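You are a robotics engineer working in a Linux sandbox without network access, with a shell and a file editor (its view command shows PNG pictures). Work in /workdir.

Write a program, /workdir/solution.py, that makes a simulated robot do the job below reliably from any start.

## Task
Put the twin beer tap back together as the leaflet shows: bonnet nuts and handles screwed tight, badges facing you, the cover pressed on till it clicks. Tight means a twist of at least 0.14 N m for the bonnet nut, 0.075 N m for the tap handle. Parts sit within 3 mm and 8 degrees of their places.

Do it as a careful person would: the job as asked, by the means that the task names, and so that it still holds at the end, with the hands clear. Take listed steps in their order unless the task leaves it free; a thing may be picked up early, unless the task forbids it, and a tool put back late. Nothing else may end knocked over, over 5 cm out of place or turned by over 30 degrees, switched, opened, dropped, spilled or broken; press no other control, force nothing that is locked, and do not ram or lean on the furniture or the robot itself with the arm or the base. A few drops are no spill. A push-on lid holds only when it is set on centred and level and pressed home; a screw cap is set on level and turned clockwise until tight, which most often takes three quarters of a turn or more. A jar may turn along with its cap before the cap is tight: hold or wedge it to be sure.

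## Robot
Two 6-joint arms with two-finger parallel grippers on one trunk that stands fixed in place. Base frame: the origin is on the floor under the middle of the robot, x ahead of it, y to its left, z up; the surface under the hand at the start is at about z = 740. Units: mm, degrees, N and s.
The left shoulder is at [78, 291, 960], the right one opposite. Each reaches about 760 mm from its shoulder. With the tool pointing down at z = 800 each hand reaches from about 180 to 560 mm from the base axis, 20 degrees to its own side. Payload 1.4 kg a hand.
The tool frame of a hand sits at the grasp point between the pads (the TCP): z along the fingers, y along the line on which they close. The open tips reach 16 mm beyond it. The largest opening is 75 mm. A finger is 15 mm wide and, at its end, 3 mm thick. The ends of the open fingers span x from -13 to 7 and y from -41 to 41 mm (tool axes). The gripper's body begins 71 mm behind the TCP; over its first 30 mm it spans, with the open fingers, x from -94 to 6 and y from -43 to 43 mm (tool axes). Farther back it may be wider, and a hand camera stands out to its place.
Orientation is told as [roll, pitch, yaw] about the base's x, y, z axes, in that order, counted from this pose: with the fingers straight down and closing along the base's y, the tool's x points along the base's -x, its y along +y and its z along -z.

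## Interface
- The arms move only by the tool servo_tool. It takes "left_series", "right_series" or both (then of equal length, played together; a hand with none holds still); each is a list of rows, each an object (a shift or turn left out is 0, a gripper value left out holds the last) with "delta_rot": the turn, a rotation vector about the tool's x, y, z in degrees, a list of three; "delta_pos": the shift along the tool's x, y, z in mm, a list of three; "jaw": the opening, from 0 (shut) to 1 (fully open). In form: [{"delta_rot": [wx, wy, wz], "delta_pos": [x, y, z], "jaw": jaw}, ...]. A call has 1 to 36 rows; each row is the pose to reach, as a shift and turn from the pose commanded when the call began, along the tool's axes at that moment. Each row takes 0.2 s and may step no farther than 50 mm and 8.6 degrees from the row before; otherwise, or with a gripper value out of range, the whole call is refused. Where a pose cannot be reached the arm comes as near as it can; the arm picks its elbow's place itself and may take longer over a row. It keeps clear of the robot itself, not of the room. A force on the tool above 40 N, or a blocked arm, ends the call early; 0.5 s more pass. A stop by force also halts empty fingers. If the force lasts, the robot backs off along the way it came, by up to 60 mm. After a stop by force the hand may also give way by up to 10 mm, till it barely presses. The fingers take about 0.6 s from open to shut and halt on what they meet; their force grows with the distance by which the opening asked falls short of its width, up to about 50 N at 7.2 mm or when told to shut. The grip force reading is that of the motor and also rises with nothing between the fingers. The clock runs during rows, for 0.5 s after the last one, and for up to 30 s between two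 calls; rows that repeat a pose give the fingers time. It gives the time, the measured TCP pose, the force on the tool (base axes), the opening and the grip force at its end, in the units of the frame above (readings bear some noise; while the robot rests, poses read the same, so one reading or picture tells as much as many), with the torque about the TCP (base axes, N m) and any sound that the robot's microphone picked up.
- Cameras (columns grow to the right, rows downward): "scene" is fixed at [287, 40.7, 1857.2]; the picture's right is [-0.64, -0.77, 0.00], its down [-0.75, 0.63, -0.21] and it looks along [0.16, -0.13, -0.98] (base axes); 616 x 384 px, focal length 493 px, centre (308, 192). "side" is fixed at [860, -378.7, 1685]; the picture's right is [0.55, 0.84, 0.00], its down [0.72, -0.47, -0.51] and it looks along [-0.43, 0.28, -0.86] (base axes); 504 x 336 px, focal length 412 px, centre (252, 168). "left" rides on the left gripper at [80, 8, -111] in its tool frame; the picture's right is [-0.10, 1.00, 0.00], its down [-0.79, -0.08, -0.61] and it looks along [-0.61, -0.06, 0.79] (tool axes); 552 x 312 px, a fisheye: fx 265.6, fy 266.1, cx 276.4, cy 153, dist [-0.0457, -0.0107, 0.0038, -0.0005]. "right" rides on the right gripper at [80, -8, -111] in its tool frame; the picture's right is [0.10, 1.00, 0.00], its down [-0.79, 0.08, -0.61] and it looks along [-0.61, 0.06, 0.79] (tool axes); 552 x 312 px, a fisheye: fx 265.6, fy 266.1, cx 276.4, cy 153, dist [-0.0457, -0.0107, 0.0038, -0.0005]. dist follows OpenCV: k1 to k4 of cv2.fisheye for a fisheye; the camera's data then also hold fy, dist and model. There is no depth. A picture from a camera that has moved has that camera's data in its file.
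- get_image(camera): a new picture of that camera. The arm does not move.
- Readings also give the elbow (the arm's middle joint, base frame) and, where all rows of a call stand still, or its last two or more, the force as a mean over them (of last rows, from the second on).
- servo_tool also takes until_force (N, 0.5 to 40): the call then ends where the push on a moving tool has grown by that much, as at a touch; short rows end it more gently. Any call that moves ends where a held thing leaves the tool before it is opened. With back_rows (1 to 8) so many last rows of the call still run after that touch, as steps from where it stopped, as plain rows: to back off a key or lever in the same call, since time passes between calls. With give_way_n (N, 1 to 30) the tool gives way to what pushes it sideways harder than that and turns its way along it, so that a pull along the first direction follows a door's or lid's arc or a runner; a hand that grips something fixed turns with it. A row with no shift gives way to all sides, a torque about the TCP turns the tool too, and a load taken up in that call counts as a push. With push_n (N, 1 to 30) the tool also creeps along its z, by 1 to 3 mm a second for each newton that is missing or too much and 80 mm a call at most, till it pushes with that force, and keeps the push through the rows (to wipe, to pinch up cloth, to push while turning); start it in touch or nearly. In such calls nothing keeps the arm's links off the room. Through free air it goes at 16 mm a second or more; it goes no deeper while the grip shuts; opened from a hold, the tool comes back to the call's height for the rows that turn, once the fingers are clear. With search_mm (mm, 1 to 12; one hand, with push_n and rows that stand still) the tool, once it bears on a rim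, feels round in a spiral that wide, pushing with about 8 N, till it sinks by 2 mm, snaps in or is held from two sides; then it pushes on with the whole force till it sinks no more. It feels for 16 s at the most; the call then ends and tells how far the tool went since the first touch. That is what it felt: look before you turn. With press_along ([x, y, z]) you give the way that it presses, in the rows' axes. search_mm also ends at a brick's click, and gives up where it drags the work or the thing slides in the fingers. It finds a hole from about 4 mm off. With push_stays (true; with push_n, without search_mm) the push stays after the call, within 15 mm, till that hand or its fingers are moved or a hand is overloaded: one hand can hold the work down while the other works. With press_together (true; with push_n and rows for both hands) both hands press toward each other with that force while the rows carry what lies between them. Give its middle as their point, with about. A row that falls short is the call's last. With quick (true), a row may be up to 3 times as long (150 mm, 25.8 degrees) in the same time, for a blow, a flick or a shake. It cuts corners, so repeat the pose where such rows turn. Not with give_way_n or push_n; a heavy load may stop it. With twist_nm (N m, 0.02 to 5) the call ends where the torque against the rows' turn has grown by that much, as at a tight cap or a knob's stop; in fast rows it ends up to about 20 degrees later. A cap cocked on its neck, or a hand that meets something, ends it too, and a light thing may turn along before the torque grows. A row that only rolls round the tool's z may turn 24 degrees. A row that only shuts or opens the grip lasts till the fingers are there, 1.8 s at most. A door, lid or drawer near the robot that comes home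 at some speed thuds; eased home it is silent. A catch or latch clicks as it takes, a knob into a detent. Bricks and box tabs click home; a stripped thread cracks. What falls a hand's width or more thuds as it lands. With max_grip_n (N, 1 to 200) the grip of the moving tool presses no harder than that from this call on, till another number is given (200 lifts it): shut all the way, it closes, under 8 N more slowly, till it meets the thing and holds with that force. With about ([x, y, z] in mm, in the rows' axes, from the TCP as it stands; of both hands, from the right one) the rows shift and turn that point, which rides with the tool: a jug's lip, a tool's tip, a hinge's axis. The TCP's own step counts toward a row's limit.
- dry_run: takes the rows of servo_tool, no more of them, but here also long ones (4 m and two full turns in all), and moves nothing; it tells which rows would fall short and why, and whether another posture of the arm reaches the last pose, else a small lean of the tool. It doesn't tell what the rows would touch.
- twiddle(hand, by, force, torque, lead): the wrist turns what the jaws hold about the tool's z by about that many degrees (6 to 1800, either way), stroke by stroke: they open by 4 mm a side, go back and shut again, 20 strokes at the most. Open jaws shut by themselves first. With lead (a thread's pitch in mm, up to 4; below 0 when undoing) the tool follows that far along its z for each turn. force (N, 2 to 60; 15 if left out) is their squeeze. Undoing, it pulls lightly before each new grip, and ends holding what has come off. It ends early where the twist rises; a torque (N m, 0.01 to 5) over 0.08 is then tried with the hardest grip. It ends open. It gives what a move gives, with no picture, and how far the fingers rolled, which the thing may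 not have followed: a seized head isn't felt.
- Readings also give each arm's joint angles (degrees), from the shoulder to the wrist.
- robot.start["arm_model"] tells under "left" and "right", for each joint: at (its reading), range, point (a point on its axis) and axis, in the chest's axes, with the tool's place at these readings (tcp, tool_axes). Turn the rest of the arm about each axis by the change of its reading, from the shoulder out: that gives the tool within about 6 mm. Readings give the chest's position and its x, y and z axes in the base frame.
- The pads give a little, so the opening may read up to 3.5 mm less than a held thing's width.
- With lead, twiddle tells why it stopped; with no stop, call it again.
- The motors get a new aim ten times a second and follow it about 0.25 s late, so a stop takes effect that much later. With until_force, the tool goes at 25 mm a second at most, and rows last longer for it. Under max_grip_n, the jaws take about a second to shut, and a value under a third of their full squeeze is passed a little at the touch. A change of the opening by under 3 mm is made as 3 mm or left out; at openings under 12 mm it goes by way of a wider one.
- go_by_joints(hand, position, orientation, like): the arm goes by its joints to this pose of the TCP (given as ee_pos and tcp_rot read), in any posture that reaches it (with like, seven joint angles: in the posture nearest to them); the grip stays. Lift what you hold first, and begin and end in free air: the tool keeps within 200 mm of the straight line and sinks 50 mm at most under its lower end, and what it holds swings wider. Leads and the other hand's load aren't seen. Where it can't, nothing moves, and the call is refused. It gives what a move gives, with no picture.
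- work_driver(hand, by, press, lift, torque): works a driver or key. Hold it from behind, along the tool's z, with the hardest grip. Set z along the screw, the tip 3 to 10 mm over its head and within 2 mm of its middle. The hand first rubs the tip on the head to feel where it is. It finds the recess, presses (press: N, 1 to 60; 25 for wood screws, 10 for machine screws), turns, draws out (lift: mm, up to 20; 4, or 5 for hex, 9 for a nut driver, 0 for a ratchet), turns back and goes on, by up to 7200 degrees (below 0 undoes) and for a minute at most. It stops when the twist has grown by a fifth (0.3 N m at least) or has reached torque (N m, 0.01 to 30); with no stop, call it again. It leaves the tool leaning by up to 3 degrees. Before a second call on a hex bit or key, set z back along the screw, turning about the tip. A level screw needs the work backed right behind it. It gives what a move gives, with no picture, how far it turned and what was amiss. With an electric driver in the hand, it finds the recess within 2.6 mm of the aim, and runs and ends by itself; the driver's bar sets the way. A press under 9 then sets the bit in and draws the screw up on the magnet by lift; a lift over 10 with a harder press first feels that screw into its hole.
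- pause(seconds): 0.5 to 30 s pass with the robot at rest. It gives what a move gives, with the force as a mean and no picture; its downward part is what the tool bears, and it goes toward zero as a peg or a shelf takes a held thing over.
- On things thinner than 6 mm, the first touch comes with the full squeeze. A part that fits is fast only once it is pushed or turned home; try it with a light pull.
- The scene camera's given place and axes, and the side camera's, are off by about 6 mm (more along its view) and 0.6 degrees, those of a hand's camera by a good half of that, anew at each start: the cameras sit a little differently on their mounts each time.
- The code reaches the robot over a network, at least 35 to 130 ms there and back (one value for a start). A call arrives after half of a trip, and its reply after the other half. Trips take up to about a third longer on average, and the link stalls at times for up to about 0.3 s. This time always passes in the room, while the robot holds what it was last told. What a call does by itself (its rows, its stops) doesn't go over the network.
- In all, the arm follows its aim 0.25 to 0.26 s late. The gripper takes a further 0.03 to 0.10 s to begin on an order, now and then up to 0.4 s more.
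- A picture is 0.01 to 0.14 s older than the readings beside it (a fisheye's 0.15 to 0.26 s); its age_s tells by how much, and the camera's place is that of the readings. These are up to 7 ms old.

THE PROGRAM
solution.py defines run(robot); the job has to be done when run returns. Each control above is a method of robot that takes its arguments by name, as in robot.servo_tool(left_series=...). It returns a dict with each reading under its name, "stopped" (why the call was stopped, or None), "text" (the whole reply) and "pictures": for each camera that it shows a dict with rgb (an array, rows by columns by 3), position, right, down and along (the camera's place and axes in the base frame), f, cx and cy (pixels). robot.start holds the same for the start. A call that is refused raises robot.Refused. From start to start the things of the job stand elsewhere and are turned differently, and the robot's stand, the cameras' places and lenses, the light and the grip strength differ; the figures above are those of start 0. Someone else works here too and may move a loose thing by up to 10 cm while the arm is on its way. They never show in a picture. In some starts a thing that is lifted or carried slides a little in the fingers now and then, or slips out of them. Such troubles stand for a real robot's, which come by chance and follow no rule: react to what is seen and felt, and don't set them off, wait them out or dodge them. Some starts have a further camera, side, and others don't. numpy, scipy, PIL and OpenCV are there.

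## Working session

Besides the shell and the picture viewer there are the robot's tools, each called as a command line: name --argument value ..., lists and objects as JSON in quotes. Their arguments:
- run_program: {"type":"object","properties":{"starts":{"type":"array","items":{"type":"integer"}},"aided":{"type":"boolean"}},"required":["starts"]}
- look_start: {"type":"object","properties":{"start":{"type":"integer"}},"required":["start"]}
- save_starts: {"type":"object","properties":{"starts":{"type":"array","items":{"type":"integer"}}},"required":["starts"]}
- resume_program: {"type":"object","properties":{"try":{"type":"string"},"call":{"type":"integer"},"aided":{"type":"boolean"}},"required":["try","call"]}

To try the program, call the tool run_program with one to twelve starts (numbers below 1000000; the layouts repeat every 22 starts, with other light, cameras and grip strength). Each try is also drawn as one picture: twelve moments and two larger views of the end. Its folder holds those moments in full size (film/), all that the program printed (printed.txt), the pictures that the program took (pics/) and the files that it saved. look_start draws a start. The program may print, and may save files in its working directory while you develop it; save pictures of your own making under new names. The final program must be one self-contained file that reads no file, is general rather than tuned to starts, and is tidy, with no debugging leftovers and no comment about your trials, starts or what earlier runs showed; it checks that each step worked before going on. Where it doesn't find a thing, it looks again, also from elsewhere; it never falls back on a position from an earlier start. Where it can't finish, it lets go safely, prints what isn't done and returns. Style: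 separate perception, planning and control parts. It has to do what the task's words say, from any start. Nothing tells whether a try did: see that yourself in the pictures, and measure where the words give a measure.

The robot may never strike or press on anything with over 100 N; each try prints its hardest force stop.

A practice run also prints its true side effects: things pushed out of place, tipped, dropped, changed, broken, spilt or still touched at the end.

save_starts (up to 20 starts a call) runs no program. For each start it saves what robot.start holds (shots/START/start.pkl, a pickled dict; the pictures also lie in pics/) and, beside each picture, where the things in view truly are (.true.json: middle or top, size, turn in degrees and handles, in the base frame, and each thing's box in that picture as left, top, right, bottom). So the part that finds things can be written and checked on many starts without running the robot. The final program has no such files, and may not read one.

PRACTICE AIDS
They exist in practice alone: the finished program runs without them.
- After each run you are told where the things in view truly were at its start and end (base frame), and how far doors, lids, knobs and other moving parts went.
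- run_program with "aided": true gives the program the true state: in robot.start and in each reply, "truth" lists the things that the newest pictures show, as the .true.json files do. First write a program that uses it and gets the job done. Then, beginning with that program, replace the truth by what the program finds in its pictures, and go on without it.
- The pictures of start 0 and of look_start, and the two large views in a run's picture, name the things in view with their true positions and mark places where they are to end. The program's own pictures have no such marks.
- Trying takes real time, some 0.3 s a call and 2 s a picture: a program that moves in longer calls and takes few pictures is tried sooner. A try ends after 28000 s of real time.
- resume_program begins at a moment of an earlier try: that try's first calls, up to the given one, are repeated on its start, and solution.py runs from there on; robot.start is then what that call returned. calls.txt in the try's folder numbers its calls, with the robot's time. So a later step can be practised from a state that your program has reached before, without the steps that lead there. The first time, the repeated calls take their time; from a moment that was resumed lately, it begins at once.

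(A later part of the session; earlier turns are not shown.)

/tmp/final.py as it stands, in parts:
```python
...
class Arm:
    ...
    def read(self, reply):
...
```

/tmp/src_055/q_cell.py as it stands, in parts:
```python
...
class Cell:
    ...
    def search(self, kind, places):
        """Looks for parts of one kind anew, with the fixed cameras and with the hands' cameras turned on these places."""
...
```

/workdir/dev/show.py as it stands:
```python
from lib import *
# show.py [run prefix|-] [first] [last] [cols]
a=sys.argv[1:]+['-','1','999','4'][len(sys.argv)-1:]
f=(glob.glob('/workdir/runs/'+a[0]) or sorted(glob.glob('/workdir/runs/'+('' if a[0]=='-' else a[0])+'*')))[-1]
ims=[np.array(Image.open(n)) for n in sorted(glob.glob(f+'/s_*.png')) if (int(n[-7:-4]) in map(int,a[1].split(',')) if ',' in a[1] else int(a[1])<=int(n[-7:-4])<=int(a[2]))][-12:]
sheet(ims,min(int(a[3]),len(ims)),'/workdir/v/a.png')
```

```bash
cd /workdir && grep -n "^STEP\|CHECKPOINT" runs/088_start111/log.txt; awk '/STEP seat ring right/,/STEP ball lever left/' runs/088_start111/log.txt | grep -v "^improve\|^slide" | cut -c1-190 | tail -40
```

```text
75:CHECKPOINT 13 call 46 real 87 cpu 21 rss 456
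76:STEP cover left
147:CHECKPOINT 12 call 86 real 128 cpu 27 rss 456
148:STEP seat ring left
199:CHECKPOINT 11 call 109 real 157 cpu 33 rss 456
200:STEP seat ring right
254:CHECKPOINT 10 call 136 real 191 cpu 39 rss 456
255:STEP ball lever left
314:CHECKPOINT 9 call 165 real 228 cpu 45 rss 456
315:STEP ball lever right
STEP seat ring right
  send r 17 to [364.2, -408.6, 829.2] err [-2.3, -0.1, -0.4] [0.1, 0.3, 0.5] F [3.4, -1.4, -1.8] T [0.01, 0.03, 0.01] w 31.5 0.1  
  send r 8 to [357.5, -437.7, 829.6] err [0.7, -0.5, 0.6] [-0.3, -0.1, -0.4] F [-0.5, 0.8, -0.6] T [0.01, 0.02, -0.04] w 31.5 0.0  
measure seat ring [(0, 168, 0.96, 0.85), (2, 167, 0.96, 0.85), (88, -36, 0.88, 0.55)]
inspect seat ring [394.86, -432.62, 745.9] 0.37 0.9
Route seat fit 0.6 ('right', 10, 10) [-141.0, -421.0, 6.0] 0
  send r 5 to [394.6, -433.2, 808.2] err [0.3, -0.5, 0.2] [0.0, -0.4, 0.1] F [-4.3, 1.8, 0.6] T [0.02, -0.03, 0.01] w 31.5 0.1  
  send r 2 to [394.5, -432.2, 807.9] err [0.6, -0.2, 0.2] [0.1, -0.4, 0.1] F [1.3, -0.7, -0.2] T [0.01, -0.04, 0.02] w 31.5 0.0  
T 17 seat r - fit 0.85 off [-65.1, -351.6, -93.2] tilt 1 F [1, -1, 0]
  send r 4 to [394.5, -431.9, 782.1] err [0.5, 0.4, 1.6] [0.2, 0.2, 0.1] F [0.9, -0.3, 2.2] T [0.04, 0.01, 0.02] w 31.5 0.1  
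T 18 seat r - fit 0.83 off [-64.9, -351.5, -93.2] tilt 1 F [1, 0, 2]
  send r 3 to [393.4, -431.7, 767.7] err [-0.4, 0.7, 1.2] [0.3, 0.2, 0.4] F [-1.3, 0.8, 1.2] T [0.04, 0.06, 0.03] w 31.5 0.1  
  send r 2 to [393.6, -432.0, 766.4] err [-0.6, 0.8, 0.1] [0.3, 0.0, 0.2] F [-1.4, 0.2, 1.6] T [0.01, 0.02, 0.01] w 31.5 0.1  
  send r 2 to [393.8, -432.4, 766.6] err [-0.8, 0.6, -0.2] [0.3, 0.0, 0.1] F [-2.5, 0.2, 1.2] T [0.02, -0.01, 0.04] w 31.5 0.0  
  send r 3 to [394.4, -432.6, 763.2] err [-0.5, 0.4, 0.6] [0.4, 0.2, -0.0] F [-2.3, 0.5, 1.9] T [0.02, 0.04, 0.05] w 31.5 0.1  
  send r 2 to [394.4, -432.5, 762.6] err [-0.4, 0.5, -0.1] [0.3, -0.1, 0.1] F [0.8, -0.6, 0.9] T [0.0, 0.05, -0.01] w 16.7 50.9 {'max_grip_n': 200} 
gripped 16.7 17.8
  send r 5 to [394.2, -432.2, 806.4] err [-0.7, 0.7, -1.1] [0.3, -0.2, -0.1] F [-0.5, 0.1, -2.1] T [0.06, -0.03, 0.01] w 16.7 51.0  
T 19 seat r H fit 0.70 off [-65.9, -350.7, -49.8] tilt 1 F [0, 0, -2]
  send r 13 to [460.8, -79.8, 877.8] err [0.1, 1.1, 1.8] [-0.2, -0.1, -0.4] F [1.7, 1.2, 0.0] T [0.0, 0.02, -0.08] w 16.7 50.9  
T 20 seat r H fit 0.68 off [-0.0, 1.9, 21.6] tilt 0 F [2, 1, 0]
TRY edge seat ring 0 0
  send r 3 to [457.3, -84.2, 862.9] err [-0.6, 0.1, -0.8] [-0.5, 0.3, -0.3] F [4.4, 3.6, 0.8] T [-0.01, 0.0, -0.01] w 16.7 51.2  
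  send r 2 to [457.2, -83.9, 863.0] err [-1.1, -0.1, -1.8] [-0.6, 0.4, -0.2] F [1.9, 1.9, -1.8] T [0.0, -0.01, 0.0] w 16.7 51.0  
  send r 2 to [457.4, -84.4, 864.6] err [-1.3, -1.0, -1.3] [-0.3, 0.1, -0.2] F [3.5, 2.3, -0.4] T [-0.06, 0.02, -0.02] w 16.7 50.6  
T 21 seat r H fit 0.68 off [-0.8, -1.0, 8.8] tilt 8 F [4, 2, 0]
  send r 34 to [460.5, -80.5, 856.0] err [-0.5, 1.2, 0.6] [0.3, -0.1, 0.1] F [-5.5, -2.1, -0.5] T [0.03, 0.04, 0.03] w 16.7 51.5  
T 22 seat r H fit 0.63 off [0.7, -0.3, 0.5] tilt 1 F [-6, -2, 0]
  send r 2 to [461.2, -83.1, 855.9] err [-0.6, 0.3, 0.2] [0.2, 0.0, -0.0] F [-2.1, -1.5, -0.2] T [0.02, 0.01, 0.0] w 31.5 0.0 {'max_grip_n': 200} 
  send r 3 to [461.3, -81.8, 873.9] err [-1.0, 0.0, -3.0] [-0.3, -0.0, -0.2] F [0.2, 0.0, -2.1] T [0.05, -0.01, 0.0] w 31.5 0.1  
T 23 seat r - fit 0.83 off [-0.1, -0.6, 0.3] tilt 3 F [0, 0, -2]
CHECKPOINT 10 call 136 real 191 cpu 39 rss 456
STEP ball lever left
```

```bash
cd /workdir && cat src/r_carry.py src/t_job.py
```

```text
# ----------------------------------------------------------------------------
# Control: taking a part, carrying it and setting it in place
# ----------------------------------------------------------------------------

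DRAG_PUSH = 5.0


class Carry:
    """One part on its way, from the grasp to the release. Heights are those of its foot over its place."""

    FEELING = [(0, 0), (0, 0), (-1.2, 0), (1.2, 0), (0, 1), (0, -1), (-2.4, 0), (2.4, 0), (-1.2, -1), (1.2, 1),
               (-1.2, 1), (1.2, -1), (-3.6, 0), (3.6, 0)]
    ASTRAY = 9.0  # A part this far off its line is beside its place, and is not pushed on.

    def __init__(self, cell, part, route, fussy):
        self.cell, self.survey, self.arm = cell, cell.survey, cell.arms[route.pick.side]
        self.least_fit = 0.46 if fussy and part.kind is not LEVER else 0.4
        self.part, self.kind, self.pick, self.place = part, part.kind, route.pick, route.place
        self.drift = np.zeros(3)
        self.taken = self.at_seat = False
        self.aim_at("tap", self.place)

    def aim_at(self, base, place):
        """Makes the part's place that of this Hold, to be found by way of the thing `base`."""
        self.base, self.place = base, place
        self.target = self.survey.pose(base).inv @ place.tool @ place.grasp.pose.inv

    @property
    def pose(self):
        return self.survey.pose("part")

    @property
    def holding(self):
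        return self.survey.holder is not None and self.arm.width > self.pick.grasp.width - 4.5

    def look(self, fresh=False, unseen=0.0):
        """Takes a picture and fits the part and the fixed things to it; gives the part's fit, or `unseen`."""
        survey, picture, clutter = self.survey, self.cell.picture(self.arm.side), self.cell.clutter(self.part)
        if not survey.holder:
            fits = survey.improve(picture, survey.known + ["part"], clutter)
        elif self.holding:
            fits = {"part": survey.check_hold(picture, fresh), **survey.improve(picture, survey.known, clutter)}
        else:
            raise Trouble("the %s slipped out of the fingers" % self.kind.name)
        snap(picture, self.survey, fits, self.kind)  # DBG
        rep(self)  # DBG
        return fits.get("part", unseen)

    def approach(self, pictures):
        """Brings the open fingers round the part, checking on the way that it is still there."""
        arm, survey, pick, part = self.arm, self.survey, self.pick, self.part
        frame = pick.tool @ pick.grasp.pose.inv
        if part.kind in LOOSE_KINDS:
            guesses = [(frame, [3, 3, 0.4, 1, 1, 6] if part.still else [3, 3, 2, 5, 5, 5])]
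        else:
            guesses = [(frame @ Pose(R=ry(lean)), [2, 2, 0.5, 2, 2, 2]) for lean in RACK_LEANS[part.kind]]
        survey.follow(part.kind.shape, *guesses[0])
        survey.refind(guesses, pictures, self.cell.clutter(part))
        self.cell.park(self.cell.other(arm))
        arm.travel(arm.joints_for(pick.tool.shifted(pick.access)), self.cell.room(arm), pick.opening)
        for share in (1.0, 0.4):
            arm.move((self.pose @ pick.grasp.pose).shifted(share * pick.access), within=3)
            if self.look(unseen=1.0) < self.least_fit:
                raise Trouble("the %s is no longer where it was" % part.kind.name)
        tool = self.pose @ pick.grasp.pose
        arm.move(tool.shifted(0.1 * pick.access), within=1.0)
        arm.move(tool, within=1.2, step=3)
        return tool

    def drag(self, pictures):
        """Presses the shut fingertips on the part and draws it over the table; gives the place where it should be now."""
        arm, tool, tip = self.arm, self.approach(pictures), SHUT_TIPS.mean(0)
        end = self.place.tool.shifted(tool.p - self.pick.tool.p)
        way = (tool.toward(end, share) for share in (0, *np.linspace(0, 1, 30), 1))
        line = [tool, *itertools.takewhile(arm.reaches, way)]
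        arm.send([arm.aim_for(pose, -DRAG_PUSH * UP, pose(tip)) for pose in line])
        arm.withdraw(line[-1], self.place.access)
        self.survey.strained(arm.side, 1)
        self.part.match, shift = 0.5, line[-1](tip) - tool(tip)
        self.survey.jolt(np.concatenate([self.part.surface + share * shift for share in (0.5, 1)]))
        return self.pose.shifted(shift)

    def take(self, pictures):
        arm, survey, grasp, kind = self.arm, self.survey, self.pick.grasp, self.kind
        tool = self.approach(pictures)
        arm.grip(0)
        dbg("gripped", arm.width, grasp.width)  # DBG
        if not -3.0 < arm.width - grasp.width < 2.5:
            arm.grip(self.pick.opening)
            arm.withdraw(tool, self.pick.access)
            raise Trouble("the fingers missed the %s" % kind.name)
        self.cell.parts.remove(self.part)
        self.taken = True
        survey.hand_over(arm.side)
        survey.loosen_grip([1, 3, 1, 5, 4, 4] if kind is BADGE else [0.5, 3, 0.5, 3, 1, 3])
        survey.observe(lambda x: nudged_pose(survey.part_pose, survey.state("part", x))(grasp.centred)[:, 1],
                       [0.3] * len(grasp.centred))
        heights = np.linspace(0, kind.height, 5)
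        arm.load = placed(np.array([(0, 0, z, kind.radius + 1) for z in heights]), survey.held)
        for offset in self.pick.legs:
            arm.withdraw(tool, offset)
        if self.look(fresh=True) < self.least_fit - 0.05:
            raise Trouble("the %s lies askew in the fingers" % kind.name)

    def tool_for(self, pose):
        """The pose of the tool that gives the held part this one, or, if the arm cannot do that, at least its foot."""
        held, planned = self.survey.held, self.place.tool.R
        wanted = swing(planned @ held.axis, pose.axis) @ planned if self.kind in LOOSE_KINDS else pose.R @ held.R.T
        for share in np.linspace(1, 0, 11):
            R = rotation(share * turn_of(wanted @ planned.T)) @ planned
            tool = Pose(pose.p - R @ held.p, R)
            if self.arm.reaches(tool):
                break
        return tool

    @property
    def seat(self):
        return self.survey.pose(self.base) @ self.target

    @property
    def height(self):
        return self.pose.p[2] - self.seat.p[2]

    def station(self, height, ahead=0.0, tilt=0.0, across=0.0):
        """The part's pose near its place; `ahead` is away from the hand's camera, and a tilt lowers the near edge."""
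        onward = unit((self.place.tool.axis - self.place.tool.R[:, 0]) * [1, 1, 0])
        sideways = cross(UP, onward)
        return self.seat.shifted(height * UP + ahead * onward + across * sideways).turned(rotation(-tilt * sideways))

    def bring(self):
        self.arm.travel(self.arm.joints_for(self.tool_for(self.station(self.place.rise))), self.cell.room(self.arm))
        self.look()

    def hover(self, *station, within=1.2):
        """Holds the part at a station in free air, looking until the pictures agree."""
        self.drift = np.zeros(3)
        for _ in range(3):
            self.arm.move(self.tool_for(self.station(*station)))
            self.look()
            if norm((self.pose.p - self.station(*station).p) * [1, 1, 0.4]) < within:
                break

    def stroke(self, keys):
        """Runs through (rows, pose of the part, downward push) in one go, and looks where the part has got to."""
        aims = [self.arm.aim]
        for rows, pose, push in keys:
            start, goal = aims[-1], self.arm.aim_for(self.tool_for(pose.shifted(-self.drift)), -push * UP, pose.p)
            aims += [start.toward(goal, (k + 1) / rows) for k in range(rows)]
        self.arm.send(aims[1:])
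        self.survey.strained(self.arm.side, 2)
        self.look()

    def drag_in(self, edge, tilt, lead, across, sway=3.0, pull=4.0):
        """Sets the part down tilted and a little too far, and drags it back, swaying, till its low edge is caught."""
        self.hover(edge + 5, lead, tilt, across, within=2.0)
        keys = [(4, self.station(edge - 3, lead, tilt, across), 0.0)]
        for k, share in enumerate(np.minimum(np.arange(1, 9) / 6, 1)):
            keys.append((2, self.station(edge - 3 - share, lead - (lead + pull) * share, tilt, sway * (-1) ** k), 3 * share))
        for k, share in enumerate(np.linspace(1, 0, 7)):
            lean = tilt * max(0, 1.2 * share - 0.2)
            keys.append((2, self.station(edge - 4, -pull * share, lean, sway * share * (-1) ** k), 3.0))
        self.stroke(keys)

    def work_down(self, height, sway=2.0, rows=24, ahead=0.0, across=0.0):
        """Lowers the part to this height while circling, so that it finds its way past edges."""
        start, keys = self.height, []
        for k in range(1, rows + 1):
            x, y, _ = circle(6)[k % 6] * sway * min(1.0, (rows - k) / 6)
            keys.append((1, self.station(start + (height - start) * min(1.0, 1.5 * k / rows), ahead + x, 0, across + y), 0.0))
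        self.stroke(keys)

    def lift_to(self, height):
        self.arm.glide(self.tool_for(self.station(height)), step=3)
        self.survey.strained(self.arm.side, 1)

    def pass_edge(self, edge, ahead, across):
        """Tries to get the part's foot past an edge at this height; tells whether it did."""
        tilt = ENTRY_TILTS.get(self.kind)
        past = edge - (2.3 if tilt else 4.0)
        dbg("TRY edge", self.kind.name, ahead, across)  # DBG
        if tilt:
            self.drag_in(edge, tilt, (0.4 if self.kind is SEAT_RING else 1.5) + ahead, across)
        else:
            self.hover(edge + 3, ahead, 0, across, within=1.0)
            self.work_down(edge - 5.5, 1.5, 18, ahead, across)
        if self.height > past and (self.height < edge - 0.8 or self.kind is LEVER):
            self.work_down(max(edge - 8, -1), 1.5, 18)
        depth, aside = edge - self.height, norm(self.aside)
        fingers_on_rim = self.kind is SEAT_RING and depth > 0.8 and aside < (1.0 if depth > 1.2 else 0.6)
        return fingers_on_rim or self.height < past and aside < self.ASTRAY

    @property
    def aside(self):
        """How far the part's foot is off the line on which it should come down."""
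        return (self.pose.p - self.station(self.height).p) * [1, 1, 0]

    def lower(self, height, slack):
        """Works the part down till it is within `slack` of this height, making up for the arm's drifting off the line."""
        for deeper, sway in ((1, 2), (4, 3), (7, 3), (7, 4)):
            dbg("TRY lower", self.kind.name, height, deeper, self.drift)  # DBG
            self.work_down(height - deeper, sway)
            if self.height < height + slack or norm(self.aside) > self.ASTRAY:
                break
            self.drift = np.clip(self.drift + 0.8 * self.aside * (norm(self.aside) > 1.5), -6, 6)

    def insert(self):
        """Sets the part on its seat or on the start of its thread, feeling for the way ever farther from the likely one."""
        kind = self.kind
        edge, self.at_seat = ENTRY_HEIGHTS[kind] - SEAT_HEIGHTS[kind], True
        for ahead, across in self.FEELING[:8 if kind is SEAT_RING else None]:
            if kind is NUT:
                self.hover(edge - kind.height + 7, ahead, 0, across)
                self.lower(edge - kind.height - 4, 3.0)
                entered = self.height < edge - kind.height - 1
            else:
                entered = self.pass_edge(edge, ahead, across)
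            if entered:
                if kind is NUT:
                    self.hover(THREAD_LENGTH + 6)
                if kind not in (COVER, SEAT_RING):
                    goal = {NUT: THREAD_LENGTH - 2, HANDLE: THREAD_LENGTH, FRICTION_RING: 2.0}.get(kind, 0.0)
                    self.lower(goal, 3.0 if kind is NUT else 2.5)
                on_the_rim = kind is NUT and self.height > THREAD_LENGTH + 1.3 and norm(self.aside) > 3
                if self.height < (edge - 9 if kind is FRICTION_RING else TOO_HIGH[kind] + 2) and not on_the_rim:
                    return
            self.lift_to(edge + 8 - kind.height * (kind is NUT))
        raise Trouble("the %s does not go into its place" % kind.name)

    def set_down(self):
        """Lowers the part on to the table."""
        self.hover(6.0, within=2.5)
        self.arm.glide(self.tool_for(self.station(0.5)), step=3)

    def give_up(self, side):
        """Takes a part that is still held away from its place, and leaves it where it can be taken again."""
        if self.holding and norm(self.aside) < 30:
            self.arm.withdraw(self.arm.pose, UP * max(0.0, self.place.rise - self.height))
        if self.holding:
            self.at_seat = False
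            if self.kind in LOOSE_KINDS:
                self.lay_down()
            else:
                self.put_back(side)
            self.release()

    def put_back(self, side):
        """Sets a lever or a badge back into the rack on the board of this side."""
        rack, depth = self.cell.racked[self.kind, side], RACK_DEPTHS[self.kind]
        self.aim_at(side + " board", self.pick)
        self.target = min((racked(self.kind, side) @ turn for turn in symmetries_of(self.kind, False, 180)),
                          key=lambda pose: norm(pose.R - self.target.R))
        self.bring()
        for ahead, across in self.FEELING:
            if self.pass_edge(depth, ahead, across):
                self.lower(0.0, 2.5)
                break
            self.lift_to(depth + 8)
        self.cell.parts.append(rack)

    def lay_down(self):
        """Takes the part to a free spot on the table, or back, in the attitude in which it was found."""
        arm, held, room = self.arm, self.survey.held, self.cell.room(self.arm)
        reach, options = Reach(self.survey, arm.side, room), [(6.0, self.pick.tool.shifted(2 * UP))]
        for spot, turn in itertools.product(free_spots(self.survey, room, self.kind, arm.side), range(0, 360, 20)):
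            R = rz(turn) @ self.pick.tool.R
            lowest = (held(np.concatenate(self.kind.shape.hulls)) @ R.T)[:, 2].min()
            tool = Pose(spot + UP * max(2 - lowest, FINGER_TIP + 3), R)
            options.append((reach.along(tool, [45 * UP], arm.width + 12) + reach.posture(tool), tool))
        for cost, tool in sorted(options, key=first)[:8]:
            if cost < np.inf:
                with suppress(Trouble):
                    arm.travel(arm.joints_for(tool.shifted(45 * UP)), room)
                    arm.glide(tool, step=6)
                    break
            if not self.holding:
                break

    def release(self):
        """Opens the fingers and draws the hand away."""
        arm, tool = self.arm, self.arm.pose
        self.survey.hand_over(None)
        arm.grip(self.place.opening)
        arm.load = np.zeros((0, 4))
        upright_handle = self.kind is HANDLE and self.pose.axis[2] > 0.7
        arm.withdraw(tool, -50 * tool.axis if upright_handle else self.place.access)
        self.survey.strained(arm.side, 1)
        self.survey.loosen("part", [1, 1, 1.5, 3, 3, 3])


# ----------------------------------------------------------------------------
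# The job
# ----------------------------------------------------------------------------

STEPS = [(COVER, "left")] + [(kind, side) for kind in (SEAT_RING, LEVER, FRICTION_RING, NUT, HANDLE, BADGE) for side in SIDES]


class Job:
    """Works through the leaflet's steps."""

    SEATED_FIT = {COVER: 0.52, SEAT_RING: 0.54, LEVER: 0.44, FRICTION_RING: 0.56, NUT: 0.44, HANDLE: 0.56, BADGE: 0.56}
    RING_HIDDEN = 0.3  # Less red than this shows at the friction ring's place once the nut is over it.

    def __init__(self, cell):
        self.cell, self.survey = cell, cell.survey
        self.steps, self.carry, self.lost_at, self.askew = list(STEPS), None, None, None

    def routes(self, part, side):
        return Routes(self.survey, [arm.side for arm in self.cell.usable], self.cell.room_to_plan(part), part, side)

    def follow(self, part, pictures, route, fussy):
        """Moves a part along its route."""
        cell = self.cell
        dbg("Route", part.kind.name[:4], route.purpose, route.cost, (route.pick.side, round(angle(route.pick.tool.axis, -UP)), round(angle(route.place.tool.axis, -UP))), self.survey.pose("tap").inv(part.middle).round(), round(part.tilt))  # DBG
        self.carry = carry = Carry(cell, part, route, fussy)
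        if route.purpose == "drag":
            end = carry.drag(pictures)
            cell.parts.append(Part(part.kind, end, 0.7))
            cell.setbacks.append((None, end))
            self.lost_at = (part.pose.p + end.p) / 2
            return
        carry.take(pictures)
        carry.bring()
        if route.purpose == "rest":
            carry.set_down()
            carry.release()
            cell.parts.append(Part(part.kind, carry.pose))
            return
        try:
            carry.insert()
        except Trouble:
            if carry.holding:
                raise
        carry.release()

    def make_room(self, points, wanted=None):
        """Moves a loose part that lies close to these points on to a free spot; tells whether there was one to move."""
        gaps = [(Solids(part.solids()).distance(points).min(), part) for part in self.cell.parts
                if part is not wanted and part.kind in LOOSE_KINDS and part.match > 0.55]
        for gap, guess in sorted(gaps, key=first):
            part, pictures = self.cell.inspect(guess) if gap < 22 else (None, [])
            route = self.routes(part, "left").aside() if part else Route()
            if route.cost < np.inf:
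                self.follow(part, pictures, route, False)
                return True
        return False

    def move_part(self, kind, side, may_rest, fussy):
        """Moves a part on to its seat, or else prepares for that by one move; tells whether it is on its seat."""
        cell, wanted = self.cell, sum(other is kind for other, _ in self.steps)
        self.carry = None
        try:
            part, pictures = (self.askew, []) if self.askew else cell.find(kind, side, wanted, self.lost_at)
        except Hopeless:
            if self.lost_at is not None and self.make_room(self.lost_at + 15 * circle(6)):
                return False
            raise
        self.lost_at = self.askew = None
        route = self.routes(part, side).best(may_rest)
        if (route.cost == np.inf or route.purpose == "drag" or cell.mishaps_at(part)) and self.make_room(part.surface, part):
            return False
        if route.cost == np.inf:
            dbg("Route", kind.name[:4], "inf", self.survey.pose("tap").inv(part.middle).round(), round(part.tilt))  # DBG
            cell.awkward.append(part.middle)
            cell.setbacks.append((None, part.pose))
            raise Trouble("no hand can take the %s from where it lies" % kind.name)
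        self.follow(part, pictures, route, fussy)
        return route.purpose == "fit"

    def sits_askew(self, kind, side, fussy):
        pose, seat = self.survey.pose("part"), self.survey.pose("tap") @ seat_of(kind, side)
        most_tilt = 15 if kind is LEVER else 7 if kind is BADGE and fussy else 9
        return pose.p[2] - seat.p[2] > TOO_HIGH[kind] or angle(pose.axis, UP) > most_tilt

    def check_seat(self, kind, side, fussy):
        """Makes sure that the part which was let go sits on its seat, or on the start of its thread."""
        cell, survey, least = self.cell, self.survey, self.SEATED_FIT[kind]
        fit = self.carry.look() if self.carry else 0.0
        if fit < least + 0.08 or kind in (NUT, BADGE) or self.sits_askew(kind, side, fussy):
            proper = (survey.pose("tap") @ seat_of(kind, side)).shifted(THREAD_LENGTH * UP * (kind in (NUT, HANDLE)))
            guesses = [(proper, [0.6, 0.6, 2, 3, 3, 3])]
            if norm((survey.pose("part").p - proper.p) * [1, 1, 0.4]) < 30:
                guesses.append((survey.pose("part"), [2, 2, 3, 6, 6, 6]))
            cell.parts.append(expected := Part(kind, guesses[-1][0]))
            try:
                pictures = cell.close_views(expected)
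            finally:
                cell.parts.remove(expected)
            fit = survey.refind(guesses, pictures, cell.clutter()) if pictures else fit
            pictures and (snap(pictures[-1], survey, {"part": fit}, kind), rep(self.carry or expected, cell, proper))  # DBG
            if kind is NUT and pictures:
                ring = Part(FRICTION_RING, survey.pose("tap") @ seat_of(FRICTION_RING, side))
                dbg("RED", colour_share(ring, pictures))  # DBG
                least = 0.0 if colour_share(ring, pictures) < self.RING_HIDDEN else np.inf
        if fit < least:
            raise Astray("the %s is not on its place" % kind.name)
        if fit >= self.SEATED_FIT[kind] and self.sits_askew(kind, side, fussy):
            self.askew = Part(kind, survey.pose("part"), guided=True)
            cell.parts.append(self.askew)
            raise Astray("the %s sits askew" % kind.name)

    def let_go(self, side):
        """After a mishap: sets down what is still held, frees the hands, and notes where to look for the part.

        Tells whether the part may have stayed on its seat.
        """
        carry, cell, on_seat = self.carry, self.cell, False
        if carry:
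            cell.setbacks.append((carry.arm.side, (carry.place if carry.taken else carry.pick).tool))
            if not carry.taken:
                cell.awkward.append(carry.part.middle)
                carry.part.match = 0.5 if carry.kind in LOOSE_KINDS else 1.0
            with suppress(Trouble):
                carry.give_up(side)
            on_seat, self.lost_at = carry.at_seat, carry.pose.p
        self.carry = None
        self.survey.hand_over(None)
        for arm in cell.arms.values():
            arm.back_off()
        return on_seat

    def fasten(self, kind, side):
        if kind is COVER:
            Fastening(self.cell, kind, side).press()
        elif kind in (NUT, HANDLE):
            Fastening(self.cell, kind, side).screw()

    def fit(self, kind, side):
        """Does one step of the leaflet, trying again after mishaps."""
        moves, mishaps, on_seat = 0, 0, False
        while moves + mishaps < 24:
            try:
                on_seat = on_seat or self.move_part(kind, side, moves <= mishaps // 3, mishaps < 4)
                if not on_seat:
                    moves += 1
                    continue
                self.check_seat(kind, side, mishaps < 2)
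                self.carry = self.lost_at = None
                self.fasten(kind, side)
                self.survey.mount(kind, side)
                self.cell.setbacks.clear()
                return
            except Trouble as trouble:
                dbg("TROUBLE", kind.name, side, trouble)  # DBG
                mishaps += 1
                on_seat = (self.let_go(side) or on_seat) and not isinstance(trouble, Astray)
                if isinstance(trouble, Astray) and self.lost_at is None:
                    self.lost_at = self.survey.pose("part").p
                if isinstance(trouble, Hopeless):
                    raise
        raise Trouble("the %s could not be brought to its place" % kind.name)

    def work(self):
        while self.steps:
            dbg("STEP", self.steps[0][0].name, self.steps[0][1])  # DBG
            self.fit(*self.steps[0])
            del self.steps[0]
            checkpoint(self, len(self.steps))  # DBG
```

```bash
cd /workdir && awk '/STEP ball lever right/,0' runs/088_start111/log.txt | grep -v "^improve" | cut -c1-170 | head -90; ls runs/088_start111/s_*.png | wc -l
```

```text
STEP ball lever right
  send l 11 to [245.7, 288.9, 1008.8] err [1.1, 1.0, -0.2] [0.1, -0.1, 0.5] F [2.3, -0.5, 1.3] T [0.09, -0.02, 0.02] w 21.7 0.1  
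  send r 8 to [412.6, -261.0, 870.8] err [-0.9, 1.3, -0.3] [0.2, 0.0, 0.1] F [-2.3, -0.8, 0.9] T [0.03, 0.06, 0.03] w 31.5 0.1  
  send r 8 to [417.8, -291.6, 871.1] err [0.0, 0.7, 0.0] [-0.3, -0.1, -0.3] F [-1.5, 0.5, -0.4] T [-0.04, -0.01, -0.01] w 31.5 0.0  
Route ball fit 0.71 ('right', 20, 20) [-84.0, -261.0, 48.0] 0
  send r 4 to [446.0, -273.0, 856.2] err [-2.2, -0.0, 0.1] [-0.1, 0.3, 0.5] F [-3.7, 0.0, 0.7] T [0.01, 0.03, 0.05] w 21.7 0.1  
  send r 2 to [449.0, -273.1, 854.6] err [-0.7, -0.5, -1.3] [0.2, 0.3, 0.1] F [6.1, 0.5, -0.9] T [-0.04, 0.06, -0.03] w 21.7 0.0  
T 32 ball l - fit 0.56 off [-6.4, -190.5, -67.4] tilt 1 F [6, 0, -1]
  send r 4 to [450.1, -271.4, 830.6] err [-0.1, 0.7, 1.0] [0.2, 0.1, -0.0] F [-1.3, -1.2, 2.5] T [0.04, 0.07, 0.02] w 21.7 0.0  
T 33 ball l - fit 0.54 off [-6.6, -190.3, -67.3] tilt 1 F [-1, -1, 2]
  send r 3 to [449.2, -273.0, 815.8] err [-0.3, -0.4, 0.5] [0.1, 0.1, -0.2] F [-4.9, -0.6, 1.0] T [-0.01, -0.03, -0.02] w 21.7 0.1  
  send r 3 to [448.9, -272.7, 811.6] err [-0.4, -0.4, 1.0] [0.0, 0.1, -0.2] F [-0.7, 0.4, 1.9] T [-0.01, 0.05, -0.02] w 21.7 0.1  
  send r 2 to [448.9, -273.5, 811.2] err [-0.4, -1.2, 0.5] [-0.1, 0.1, -0.1] F [-3.5, -1.0, 1.1] T [0.01, 0.01, -0.04] w 6.5 50.2 {'max_grip_n': 200} 
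gripped 6.5 8
  send r 5 to [448.2, -272.0, 853.2] err [-1.1, 0.1, -2.1] [-0.2, 0.2, 0.0] F [0.5, 0.2, -3.3] T [-0.01, -0.06, -0.01] w 6.5 51.3  
slide? 1 82.94 206.16 124.2 202.49 [6.42, -0.16, 5.72, -1.35, -1.86, -4.19]
SLID
T 34 ball l H fit 0.61 off [-11.7, -191.3, -33.4] tilt 2 F [0, 0, -3]
  send r 12 to [459.2, -82.5, 927.2] err [-3.2, -2.5, 0.1] [-0.1, 0.4, 0.3] F [-4.9, -3.4, -0.9] T [0.02, 0.02, 0.04] w 6.5 50.8  
slide? 1 108.26 199.4 111.86 196.39 [-2.66, 0.2, 2.78, 0.03, -0.52, -0.4]
T 35 ball l H fit 0.54 off [-4.1, -0.9, 41.6] tilt 0 F [-5, -3, -1]
TRY edge ball lever 0 0
  send r 3 to [456.8, -81.8, 915.0] err [-1.9, -1.2, -1.8] [-0.1, 0.7, 0.4] F [4.9, 1.6, 0.8] T [-0.02, 0.04, 0.03] w 6.5 51.6  
  send r 2 to [456.6, -82.4, 915.4] err [-1.3, -1.0, -2.3] [-0.2, 0.7, 0.2] F [5.1, 2.5, -0.1] T [0.03, 0.01, 0.03] w 6.5 50.8  
  send r 2 to [456.1, -82.2, 916.6] err [-1.0, -0.4, -1.6] [-0.2, 0.7, 0.1] F [4.6, 1.1, -0.4] T [-0.01, 0.04, 0.05] w 6.5 51.4  
slide? 1 116.14 198.9 118.21 199.07 [1.26, 0.12, 1.88, -0.12, 3.94, -1.18]
T 36 ball l H fit 0.58 off [2.5, -0.2, 30.8] tilt 8 F [5, 1, 0]
  send r 34 to [467.3, -80.0, 908.5] err [4.8, 0.5, 1.8] [-0.1, -1.6, -0.2] F [-4.2, -2.7, -0.5] T [-0.01, -0.12, 0.01] w 6.5 50.8  
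slide? 1 101.35 187.11 104.72 186.26 [-1.66, 0.06, 1.98, 0.09, -0.33, -0.85]
T 37 ball l H fit 0.54 off [6.6, 1.4, 23.0] tilt 2 F [-4, -3, 0]
TRY lower ball lever 0.0 1 [0.0, 0.0, 0.0]
  send r 24 to [483.9, -73.2, 901.6] err [20.2, 6.5, 14.7] [1.5, -5.6, -0.3] F [-0.7, -1.5, 15.7] T [-0.09, 0.11, -0.02] w 6.5 50.7  
slide? 1 69.95 202.76 105.37 204.4 [9.67, 0.76, 2.33, -0.62, 6.9, 1.77]
SLID
T 38 ball l H fit 0.52 off [23.9, 7.4, 12.4] tilt 1 F [-1, -2, 16]
  send r 14 to [462.7, -79.3, 924.5] err [-0.5, 0.0, -1.7] [0.2, 0.6, -0.2] F [3.1, 2.0, -1.1] T [0.01, 0.03, -0.03] w 6.5 50.7  
TRY edge ball lever 0 0
  send r 3 to [453.8, -82.4, 921.5] err [-1.4, -0.1, -2.8] [-0.0, 0.6, 0.0] F [2.6, 0.4, -0.4] T [0.03, 0.04, -0.02] w 6.5 51.4  
slide? 1 100.53 198.77 97.5 191.08 [-5.76, 0.54, 4.63, -0.14, -7.49, 0.66]
T 39 ball l H fit 0.51 off [1.4, 0.8, 30.3] tilt 8 F [3, 0, 0]
  send r 34 to [461.0, -80.1, 912.5] err [0.1, 0.8, -0.1] [-0.2, -0.5, -0.1] F [-5.8, -3.1, -1.8] T [-0.01, -0.03, -0.02] w 6.5 50.9  
slide? 1 92.58 182.48 87.34 173.97 [-6.09, 0.49, 5.37, -0.53, -7.17, 0.06]
T 40 ball l H fit 0.51 off [-2.2, 0.2, 21.0] tilt 1 F [-6, -3, -2]
TRY lower ball lever 0.0 1 [0.0, 0.0, 0.0]
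  send r 24 to [468.5, -77.3, 899.3] err [4.8, 2.2, 5.9] [0.5, -1.5, -0.0] F [-4.4, -3.2, 5.0] T [-0.08, 0.07, 0.03] w 6.5 50.6  
slide? 1 79.34 163.58 77.11 159.1 [-4.48, -0.18, 5.67, 0.07, -5.61, -0.06]
T 41 ball l H fit 0.49 off [10.5, 3.4, 7.9] tilt 2 F [-4, -3, 5]
  send r 13 to [463.6, -79.8, 925.9] err [0.2, -0.1, -2.1] [-0.1, -0.0, -0.1] F [1.8, 0.7, -2.1] T [0.0, -0.01, 0.01] w 6.5 50.8  
TRY edge ball lever -1.2 0
  send r 3 to [452.4, -84.0, 923.6] err [-1.7, -0.9, -1.2] [-0.2, 0.7, 0.0] F [5.7, 3.1, 0.0] T [0.01, 0.07, 0.06] w 6.5 50.7  
slide? 1 102.44 199.81 95.95 192.57 [-4.66, 0.47, 4.37, -0.22, -6.69, 0.53]
T 42 ball l H fit 0.51 off [-0.2, -0.3, 31.6] tilt 8 F [6, 3, 0]
  send r 34 to [459.2, -80.8, 913.1] err [-1.7, 0.0, 0.8] [0.1, -0.2, 0.0] F [-4.2, -3.2, -1.7] T [0.0, -0.03, 0.0] w 6.5 51.3  
slide? 1 104.49 188.9 90.82 178.38 [-5.92, 0.78, 5.35, -0.82, -8.69, -0.06]
T 43 ball l H fit 0.55 off [-3.3, -0.5, 21.6] tilt 0 F [-4, -3, -2]
TRY lower ball lever 0.0 1 [0.0, 0.0, 0.0]
  send r 24 to [473.9, -76.2, 899.1] err [10.3, 3.2, 6.3] [0.9, -2.8, -0.2] F [-2.4, -2.0, 3.0] T [-0.06, -0.03, 0.0] w 6.5 50.7  
slide? 1 78.42 170.78 87.62 171.15 [1.39, 1.46, 1.49, -1.18, -0.24, 0.73]
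T 44 ball l H fit 0.46 off [17.4, 4.5, 8.1] tilt 4 F [-2, -2, 3]
  send r 13 to [463.6, -79.6, 925.6] err [-0.0, -0.2, -1.9] [-0.2, -0.1, -0.0] F [0.7, -0.1, -2.1] T [-0.01, -0.08, 0.03] w 6.5 51.0  
TRY edge ball lever 1.2 0
  send r 3 to [455.1, -83.0, 922.6] err [-1.4, -0.9, -1.6] [-0.1, 0.7, 0.0] F [3.4, 1.8, 0.5] T [0.0, 0.06, 0.06] w 6.5 51.3  
slide? 1 83.99 197.75 107.44 196.82 [0.89, 1.32, 2.27, -1.06, -1.59, 0.6]
SLID
T 45 ball l H fit 0.55 off [1.9, 1.5, 28.6] tilt 10 F [3, 2, 0]
  send r 34 to [463.0, -78.9, 914.8] err [-0.4, 0.3, 0.2] [-0.1, -0.4, -0.1] F [-4.6, -2.7, -0.5] T [0.0, -0.03, 0.02] w 6.5 50.6  
slide? 1 98.9 186.48 100.64 188.09 [1.14, 0.12, -1.67, -0.32, 1.53, -0.31]
T 46 ball l H fit 0.53 off [-0.9, 0.9, 20.5] tilt 0 F [-5, -3, 0]
TRY lower ball lever 0.0 1 [0.0, 0.0, 0.0]
  send r 24 to [464.4, -79.4, 892.7] err [-1.1, -1.0, -2.2] [-0.3, 0.3, -0.0] F [1.0, 0.8, -2.0] T [-0.02, -0.03, -0.03] w 6.5 50.7  
slide? 1 75.37 150.98 80.08 147.87 [-4.1, 1.07, 3.39, -0.53, -5.37, 0.67]
T 47 ball l H fit 0.50 off [1.1, -1.4, -2.5] tilt 0 F [1, 1, -2]
  send r 2 to [464.7, -80.1, 892.2] err [-0.8, -0.7, -1.9] [-0.2, 0.2, -0.0] F [0.0, -1.4, -0.9] T [-0.03, 0.01, 0.02] w 21.7 0.0 {'max_grip_n': 200} 
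  send r 5 to [464.9, -79.1, 931.0] err [-1.4, 0.3, -3.5] [0.1, 0.3, 0.1] F [0.1, 0.6, -2.5] T [0.01, -0.04, 0.01] w 21.7 0.0  
T 48 ball l - fit 0.32 off [1.1, -1.4, -2.5] tilt 0 F [0, 1, -2]
  send r 3 to [424.5, -89.1, 934.2] err [2.5, 0.3, -1.8] [0.0, -0.2, 0.4] F [4.4, 2.9, 0.4] T [-0.03, -0.04, 0.03] w 21.7 0.0  
  send r 7 to [438.3, -115.4, 936.0] err [0.1, -0.6, 0.2] [-0.1, -0.3, -0.0] F [-5.5, -2.1, -2.2] T [-0.08, -0.07, -0.07] w 21.7 0.0  
refind [0.42, 0.39]
T 49 ball l - fit 0.42 off [-1.2, -0.8, -3.5] tilt 6 F [-6, -2, -2]
TROUBLE ball lever right the ball lever is not on its place
  send r 4 to [439.1, -113.1, 960.3] err [-0.1, 0.0, -0.9] [-0.1, -0.2, -0.0] F [-1.0, 0.2, -2.2] T [0.02, -0.01, -0.02] w 21.7 0.0  
TROUBLE ball lever right the ball lever has fallen
  send r 4 to [438.7, -112.9, 985.6] err [-0.3, 0.4, -0.6] [-0.0, -0.4, 0.1] F [-3.2, -1.1, -2.1] T [0.0, -0.06, -0.02] w 21.7 0.1  
TROUBLE FATAL Traceback (most recent call last):
  File "solution.py", line 3056, in run
    job.work()
    ~~~~~~~~^^
  File "solution.py", line 2974, in work
    self.fit(*self.steps[0])
    ~~~~~~~~^^^^^^^^^^^^^^^^
49
```

```bash
cd /workdir && rm -f v/a.png; dev/py show.py 088_start111 33,34,35,36,37,38,39,40,41,43,44,47 0 4
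```

```text
(no output)
```

View /workdir/v/a.png

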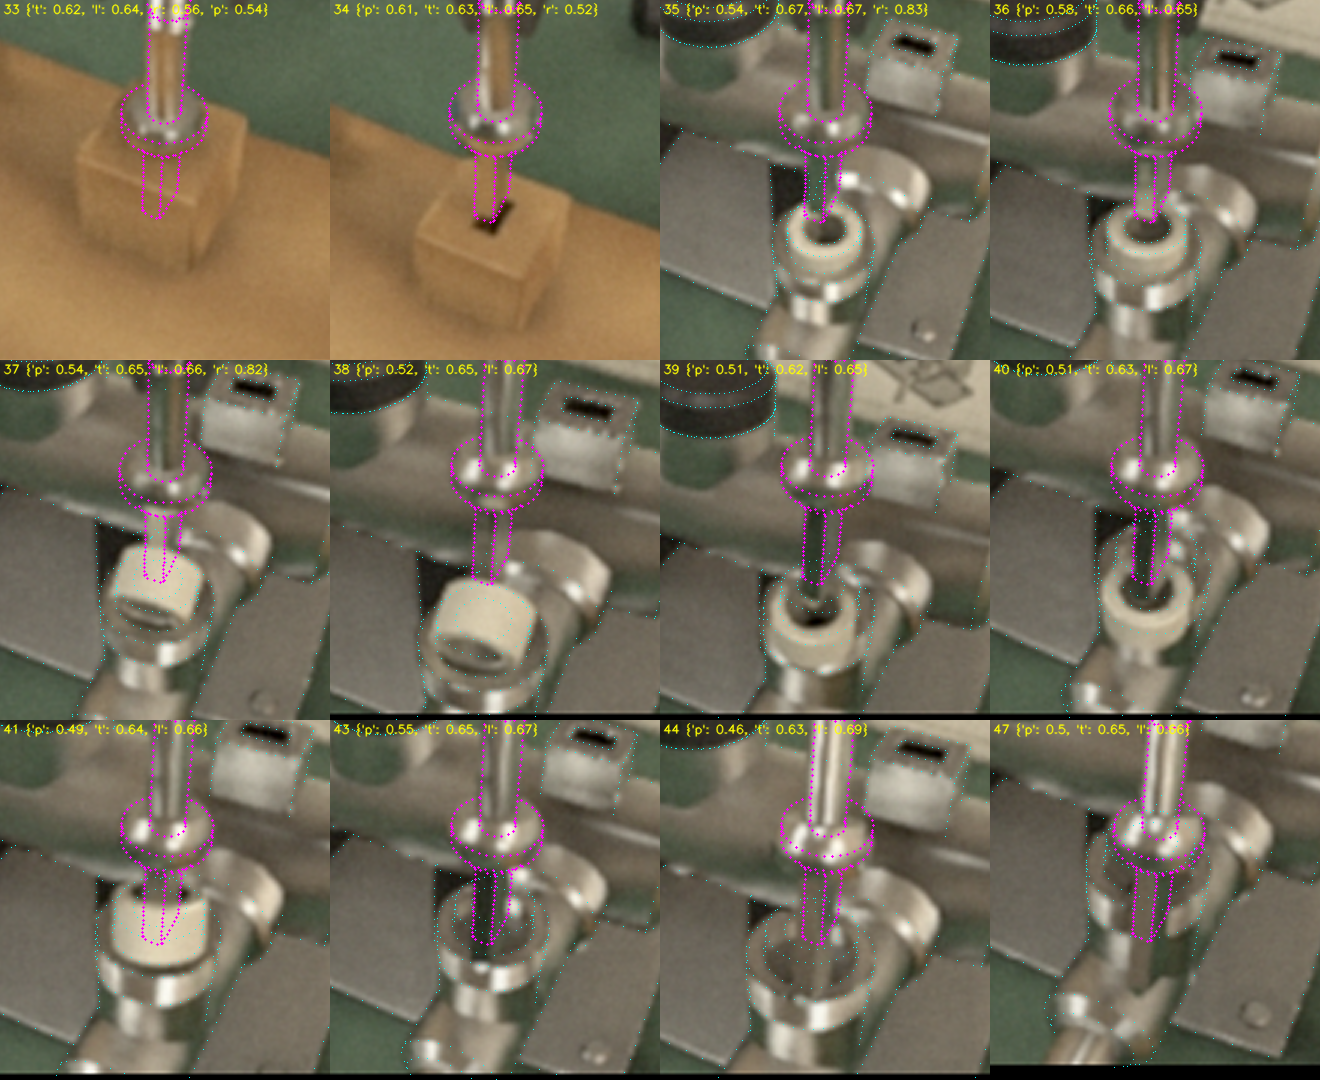

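```bash
cd /workdir && grep -n "SLIDE" src/*.py; cat > /tmp/x.py <<'E'
import glob,re
for f in sorted(glob.glob('/workdir/runs/0[78]*_start*/log.txt')):
    L=open(f).read().split('\n');last=''
    for i,l in enumerate(L):
        if l.startswith('Route'): route=l
        if l=='SLID':
            T=next(x for x in L[i:] if x.startswith('T '))
            prev=[x for x in L[:i] if x.startswith(('gripped','TRY','T '))][-1]
            a=L[i-1].split('[');n=a[0].split()
            print(f.split('/')[-2].replace('_start','_'),T.split(' fit')[0][2:],'|',prev[:9],'|',n[1],'%.2f>%.2f'%(float(n[2])/float(n[3]),float(n[4])/float(n[5])),[round(float(v)) for v in a[1].strip(']').split(',')],re.search(r"\d+, \d+\)",route).group(0))
E
python3 /tmp/x.py
```

```text
src/d_survey.py:99:    FADING, SAG, WRIST_STOP, SLIDE = 12.0, 0.7, 86.5, [3.5, 0.3, 3.5, 1, 8, 1]
src/d_survey.py:405:            self.loosen_grip(np.multiply(self.SLIDE, scale))
072_46 6 cover H | T 5 cover | 1 0.31>0.74 [2, 0, -1, 1, 13, 4] 30, 30)
072_46 7 cover H | T 6 cover | 1 0.31>0.75 [2, 0, -2, 0, 14, 1] 30, 30)
072_46 8 cover H | TRY edge  | 1 0.56>0.76 [0, 0, 0, 0, 3, 1] 30, 30)
072_46 9 cover H | T 8 cover | 1 0.37>0.68 [0, 0, -1, 0, 4, 0] 30, 30)
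072_46 41 ball l H | TRY lower | 1 0.52>0.62 [1, 1, 2, -1, 5, 0] 20, 20)
072_51 35 ball l H | gripped 6 | 1 0.50>0.64 [4, 1, 6, -1, 4, -2] 20, 20)
073_45 40 ball l H | T 39 ball | 1 0.46>0.60 [5, 0, 2, -1, 4, -3] 20, 20)
073_53 30 ball l H | T 29 ball | 1 0.44>0.55 [3, 0, 2, 1, 3, 0] 20, 20)
075_57 68 bonnet H | TRY lower | 1 0.58>0.69 [-5, -1, 5, -1, -6, 0] 22, 70)
075_57 80 bonnet H | TRY lower | 1 0.34>0.63 [0, 0, 4, 0, -7, 0] 22, 70)
075_57 81 bonnet H | T 80 bonn | 1 0.48>0.66 [1, 0, 0, 1, -4, -1] 22, 70)
075_59 33 ball l H | TRY lower | 1 0.41>0.51 [-7, 0, 4, -1, -8, 0] 20, 20)
075_62 33 ball l H | TRY lower | 1 0.51>0.61 [-2, 0, 3, 0, 0, 0] 30, 30)
076_54 6 cover H | T 5 cover | 1 0.40>0.72 [1, 0, -1, 0, 6, 0] 40, 40)
076_62 40 ball l H | TRY lower | 1 0.54>0.63 [15, -1, -2, 1, 16, -2] 10, 10)
076_66 6 cover H | T 5 cover | 1 0.64>0.78 [1, 0, -1, 0, 4, 1] 40, 40)
076_66 97 bonnet H | T 96 bonn | 1 0.41>0.71 [0, 0, 2, 1, -2, 0] 20, 20)
076_84 23 seat r H | T 22 seat | 1 0.61>0.75 [1, 0, 0, 1, 7, 2] 50, 50)
077_68 6 cover H | T 5 cover | 1 0.40>0.78 [1, 0, -1, 1, 12, 3] 30, 30)
077_68 7 cover H | T 6 cover | 1 0.34>0.82 [2, 0, -2, 1, 13, 2] 30, 30)
077_68 66 bonnet H | T 65 bonn | 1 0.44>0.66 [1, 0, 1, 0, -2, 0] 20, 20)
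077_68 122 handle H | TRY lower | 1 0.51>0.64 [-1, 0, 0, 0, -2, 0] 37, 50)
077_68 123 handle H | TRY lower | 1 0.37>0.62 [-1, 0, 0, 0, -3, 0] 37, 50)
077_69 29 ball l H | TRY edge  | 1 0.47>0.55 [3, 0, 0, 1, 3, 0] 20, 20)
077_69 128 handle H | T 127 han | 1 0.46>0.59 [-3, -1, 5, 0, -6, 0] 18, 80)
077_72 77 bonnet H | T 76 bonn | 1 0.57>0.68 [1, 0, 1, 1, 8, 1] 40, 40)
077_72 94 bonnet H | gripped 3 | 1 0.61>0.68 [0, 0, -1, 0, 3, -1] 29, 60)
077_72 99 bonnet H | T 98 bonn | 1 0.56>0.65 [-2, 0, 1, 0, 0, -1] 29, 60)
080_77 6 cover H | T 5 cover | 1 0.62>0.71 [-1, 0, 0, 0, -5, 0] 20, 20)
080_79 16 seat r H | T 15 seat | 1 0.54>0.73 [1, 0, -4, 0, 24, 2] 30, 30)
080_79 31 seat r H | T 30 seat | 1 0.55>0.69 [-4, 0, -7, 0, -2, 2] 30, 30)
080_79 32 seat r H | TRY edge  | 1 0.23>0.62 [4, 0, 6, 0, 3, 1] 30, 30)
080_79 40 seat r H | T 39 seat | 1 0.47>0.66 [-7, 0, 1, 0, -2, 0] 30, 30)
080_79 41 seat r H | TRY edge  | 1 0.24>0.71 [9, 0, -2, 0, 7, 1] 30, 30)
080_79 42 seat r H | T 41 seat | 3 0.39>0.65 [1, 0, 11, 0, 1, 0] 30, 30)
080_79 43 seat r H | T 42 seat | 1 0.33>0.67 [3, 0, -3, 0, 2, 0] 30, 30)
080_79 44 seat r H | T 43 seat | 1 0.43>0.70 [-3, 0, -8, 0, 6, 0] 30, 30)
080_79 45 seat r H | TRY edge  | 1 0.47>0.71 [5, 0, 1, 0, -6, 0] 30, 30)
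080_79 46 seat r H | T 45 seat | 1 0.39>0.61 [-3, 0, -4, 0, 3, 0] 30, 30)
080_80 39 ball l H | T 38 ball | 1 0.54>0.63 [-3, 0, 5, 0, 0, 0] 10, 10)
080_81 30 ball l H | TRY lower | 1 0.51>0.59 [1, 2, 1, -1, 4, 0] 20, 20)
080_85 124 handle H | TRY edge  | 1 0.55>0.64 [-2, 0, 3, 0, -3, 0] 7, 80)
081_106 124 handle H | TRY lower | 1 0.55>0.66 [0, 0, 1, 0, 1, 0] 38, 50)
081_98 55 seat r H | T 54 seat | 1 0.66>0.74 [-2, 0, 1, 0, -3, 0] 31, 60)
086_90 40 ball l H | TRY edge  | 1 0.46>0.54 [3, 0, 0, 0, 2, -1] 10, 10)
086_91 6 cover H | T 5 cover | 1 0.53>0.75 [0, 0, 0, 0, 5, 0] 29, 30)
086_91 7 cover H | T 6 cover | 1 0.31>0.74 [1, 0, -1, 0, 7, 1] 29, 30)
086_93 34 ball l H | TRY lower | 1 0.49>0.58 [-4, 0, 5, 0, -1, -1] 20, 20)
086_93 43 ball l H | TRY lower | 1 0.54>0.63 [2, -1, -1, 1, -1, 0] 10, 10)
086_93 77 bonnet H | T 76 bonn | 1 0.43>0.70 [-1, 0, 2, 0, -4, -1] 20, 20)
086_95 30 ball l H | T 29 ball | 1 0.49>0.59 [-6, -1, 6, 0, -12, -1] 40, 40)
086_95 108 bonnet H | TRY lower | 1 0.55>0.65 [3, 0, -1, 0, 8, -1] 40, 40)
086_99 7 cover H | T 6 cover | 1 0.54>0.77 [0, 0, 0, 0, 5, -1] 40, 40)
086_99 46 fricti H | gripped 1 | 1 0.67>0.81 [2, 0, -1, 0, 7, 1] 50, 50)
086_99 97 bonnet H | TRY lower | 1 0.60>0.69 [1, 0, -1, 0, 3, -1] 10, 10)
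086_99 121 handle H | gripped 1 | 1 0.64>0.70 [0, -1, 0, 1, 1, -1] 27, 60)
088_104 95 bonnet H | TRY lower | 1 0.64>0.72 [1, 0, -1, -1, 3, 0] 10, 10)
088_109 7 cover H | TRY edge  | 1 0.47>0.77 [3, 0, -2, 0, 10, -1] 50, 50)
088_109 96 bonnet H | TRY lower | 1 0.51>0.65 [1, 0, 0, 0, -1, 0] 10, 10)
088_111 34 ball l H | gripped 6 | 1 0.40>0.61 [6, 0, 6, -1, -2, -4] 20, 20)
088_111 38 ball l H | TRY lower | 1 0.34>0.52 [10, 1, 2, -1, 7, 2] 20, 20)
088_111 45 ball l H | TRY edge  | 1 0.42>0.55 [1, 1, 2, -1, -2, 1] 20, 20)
088_112 127 handle H | TRY lower | 1 0.47>0.61 [0, 0, 0, 1, -1, 1] 38, 50)
```

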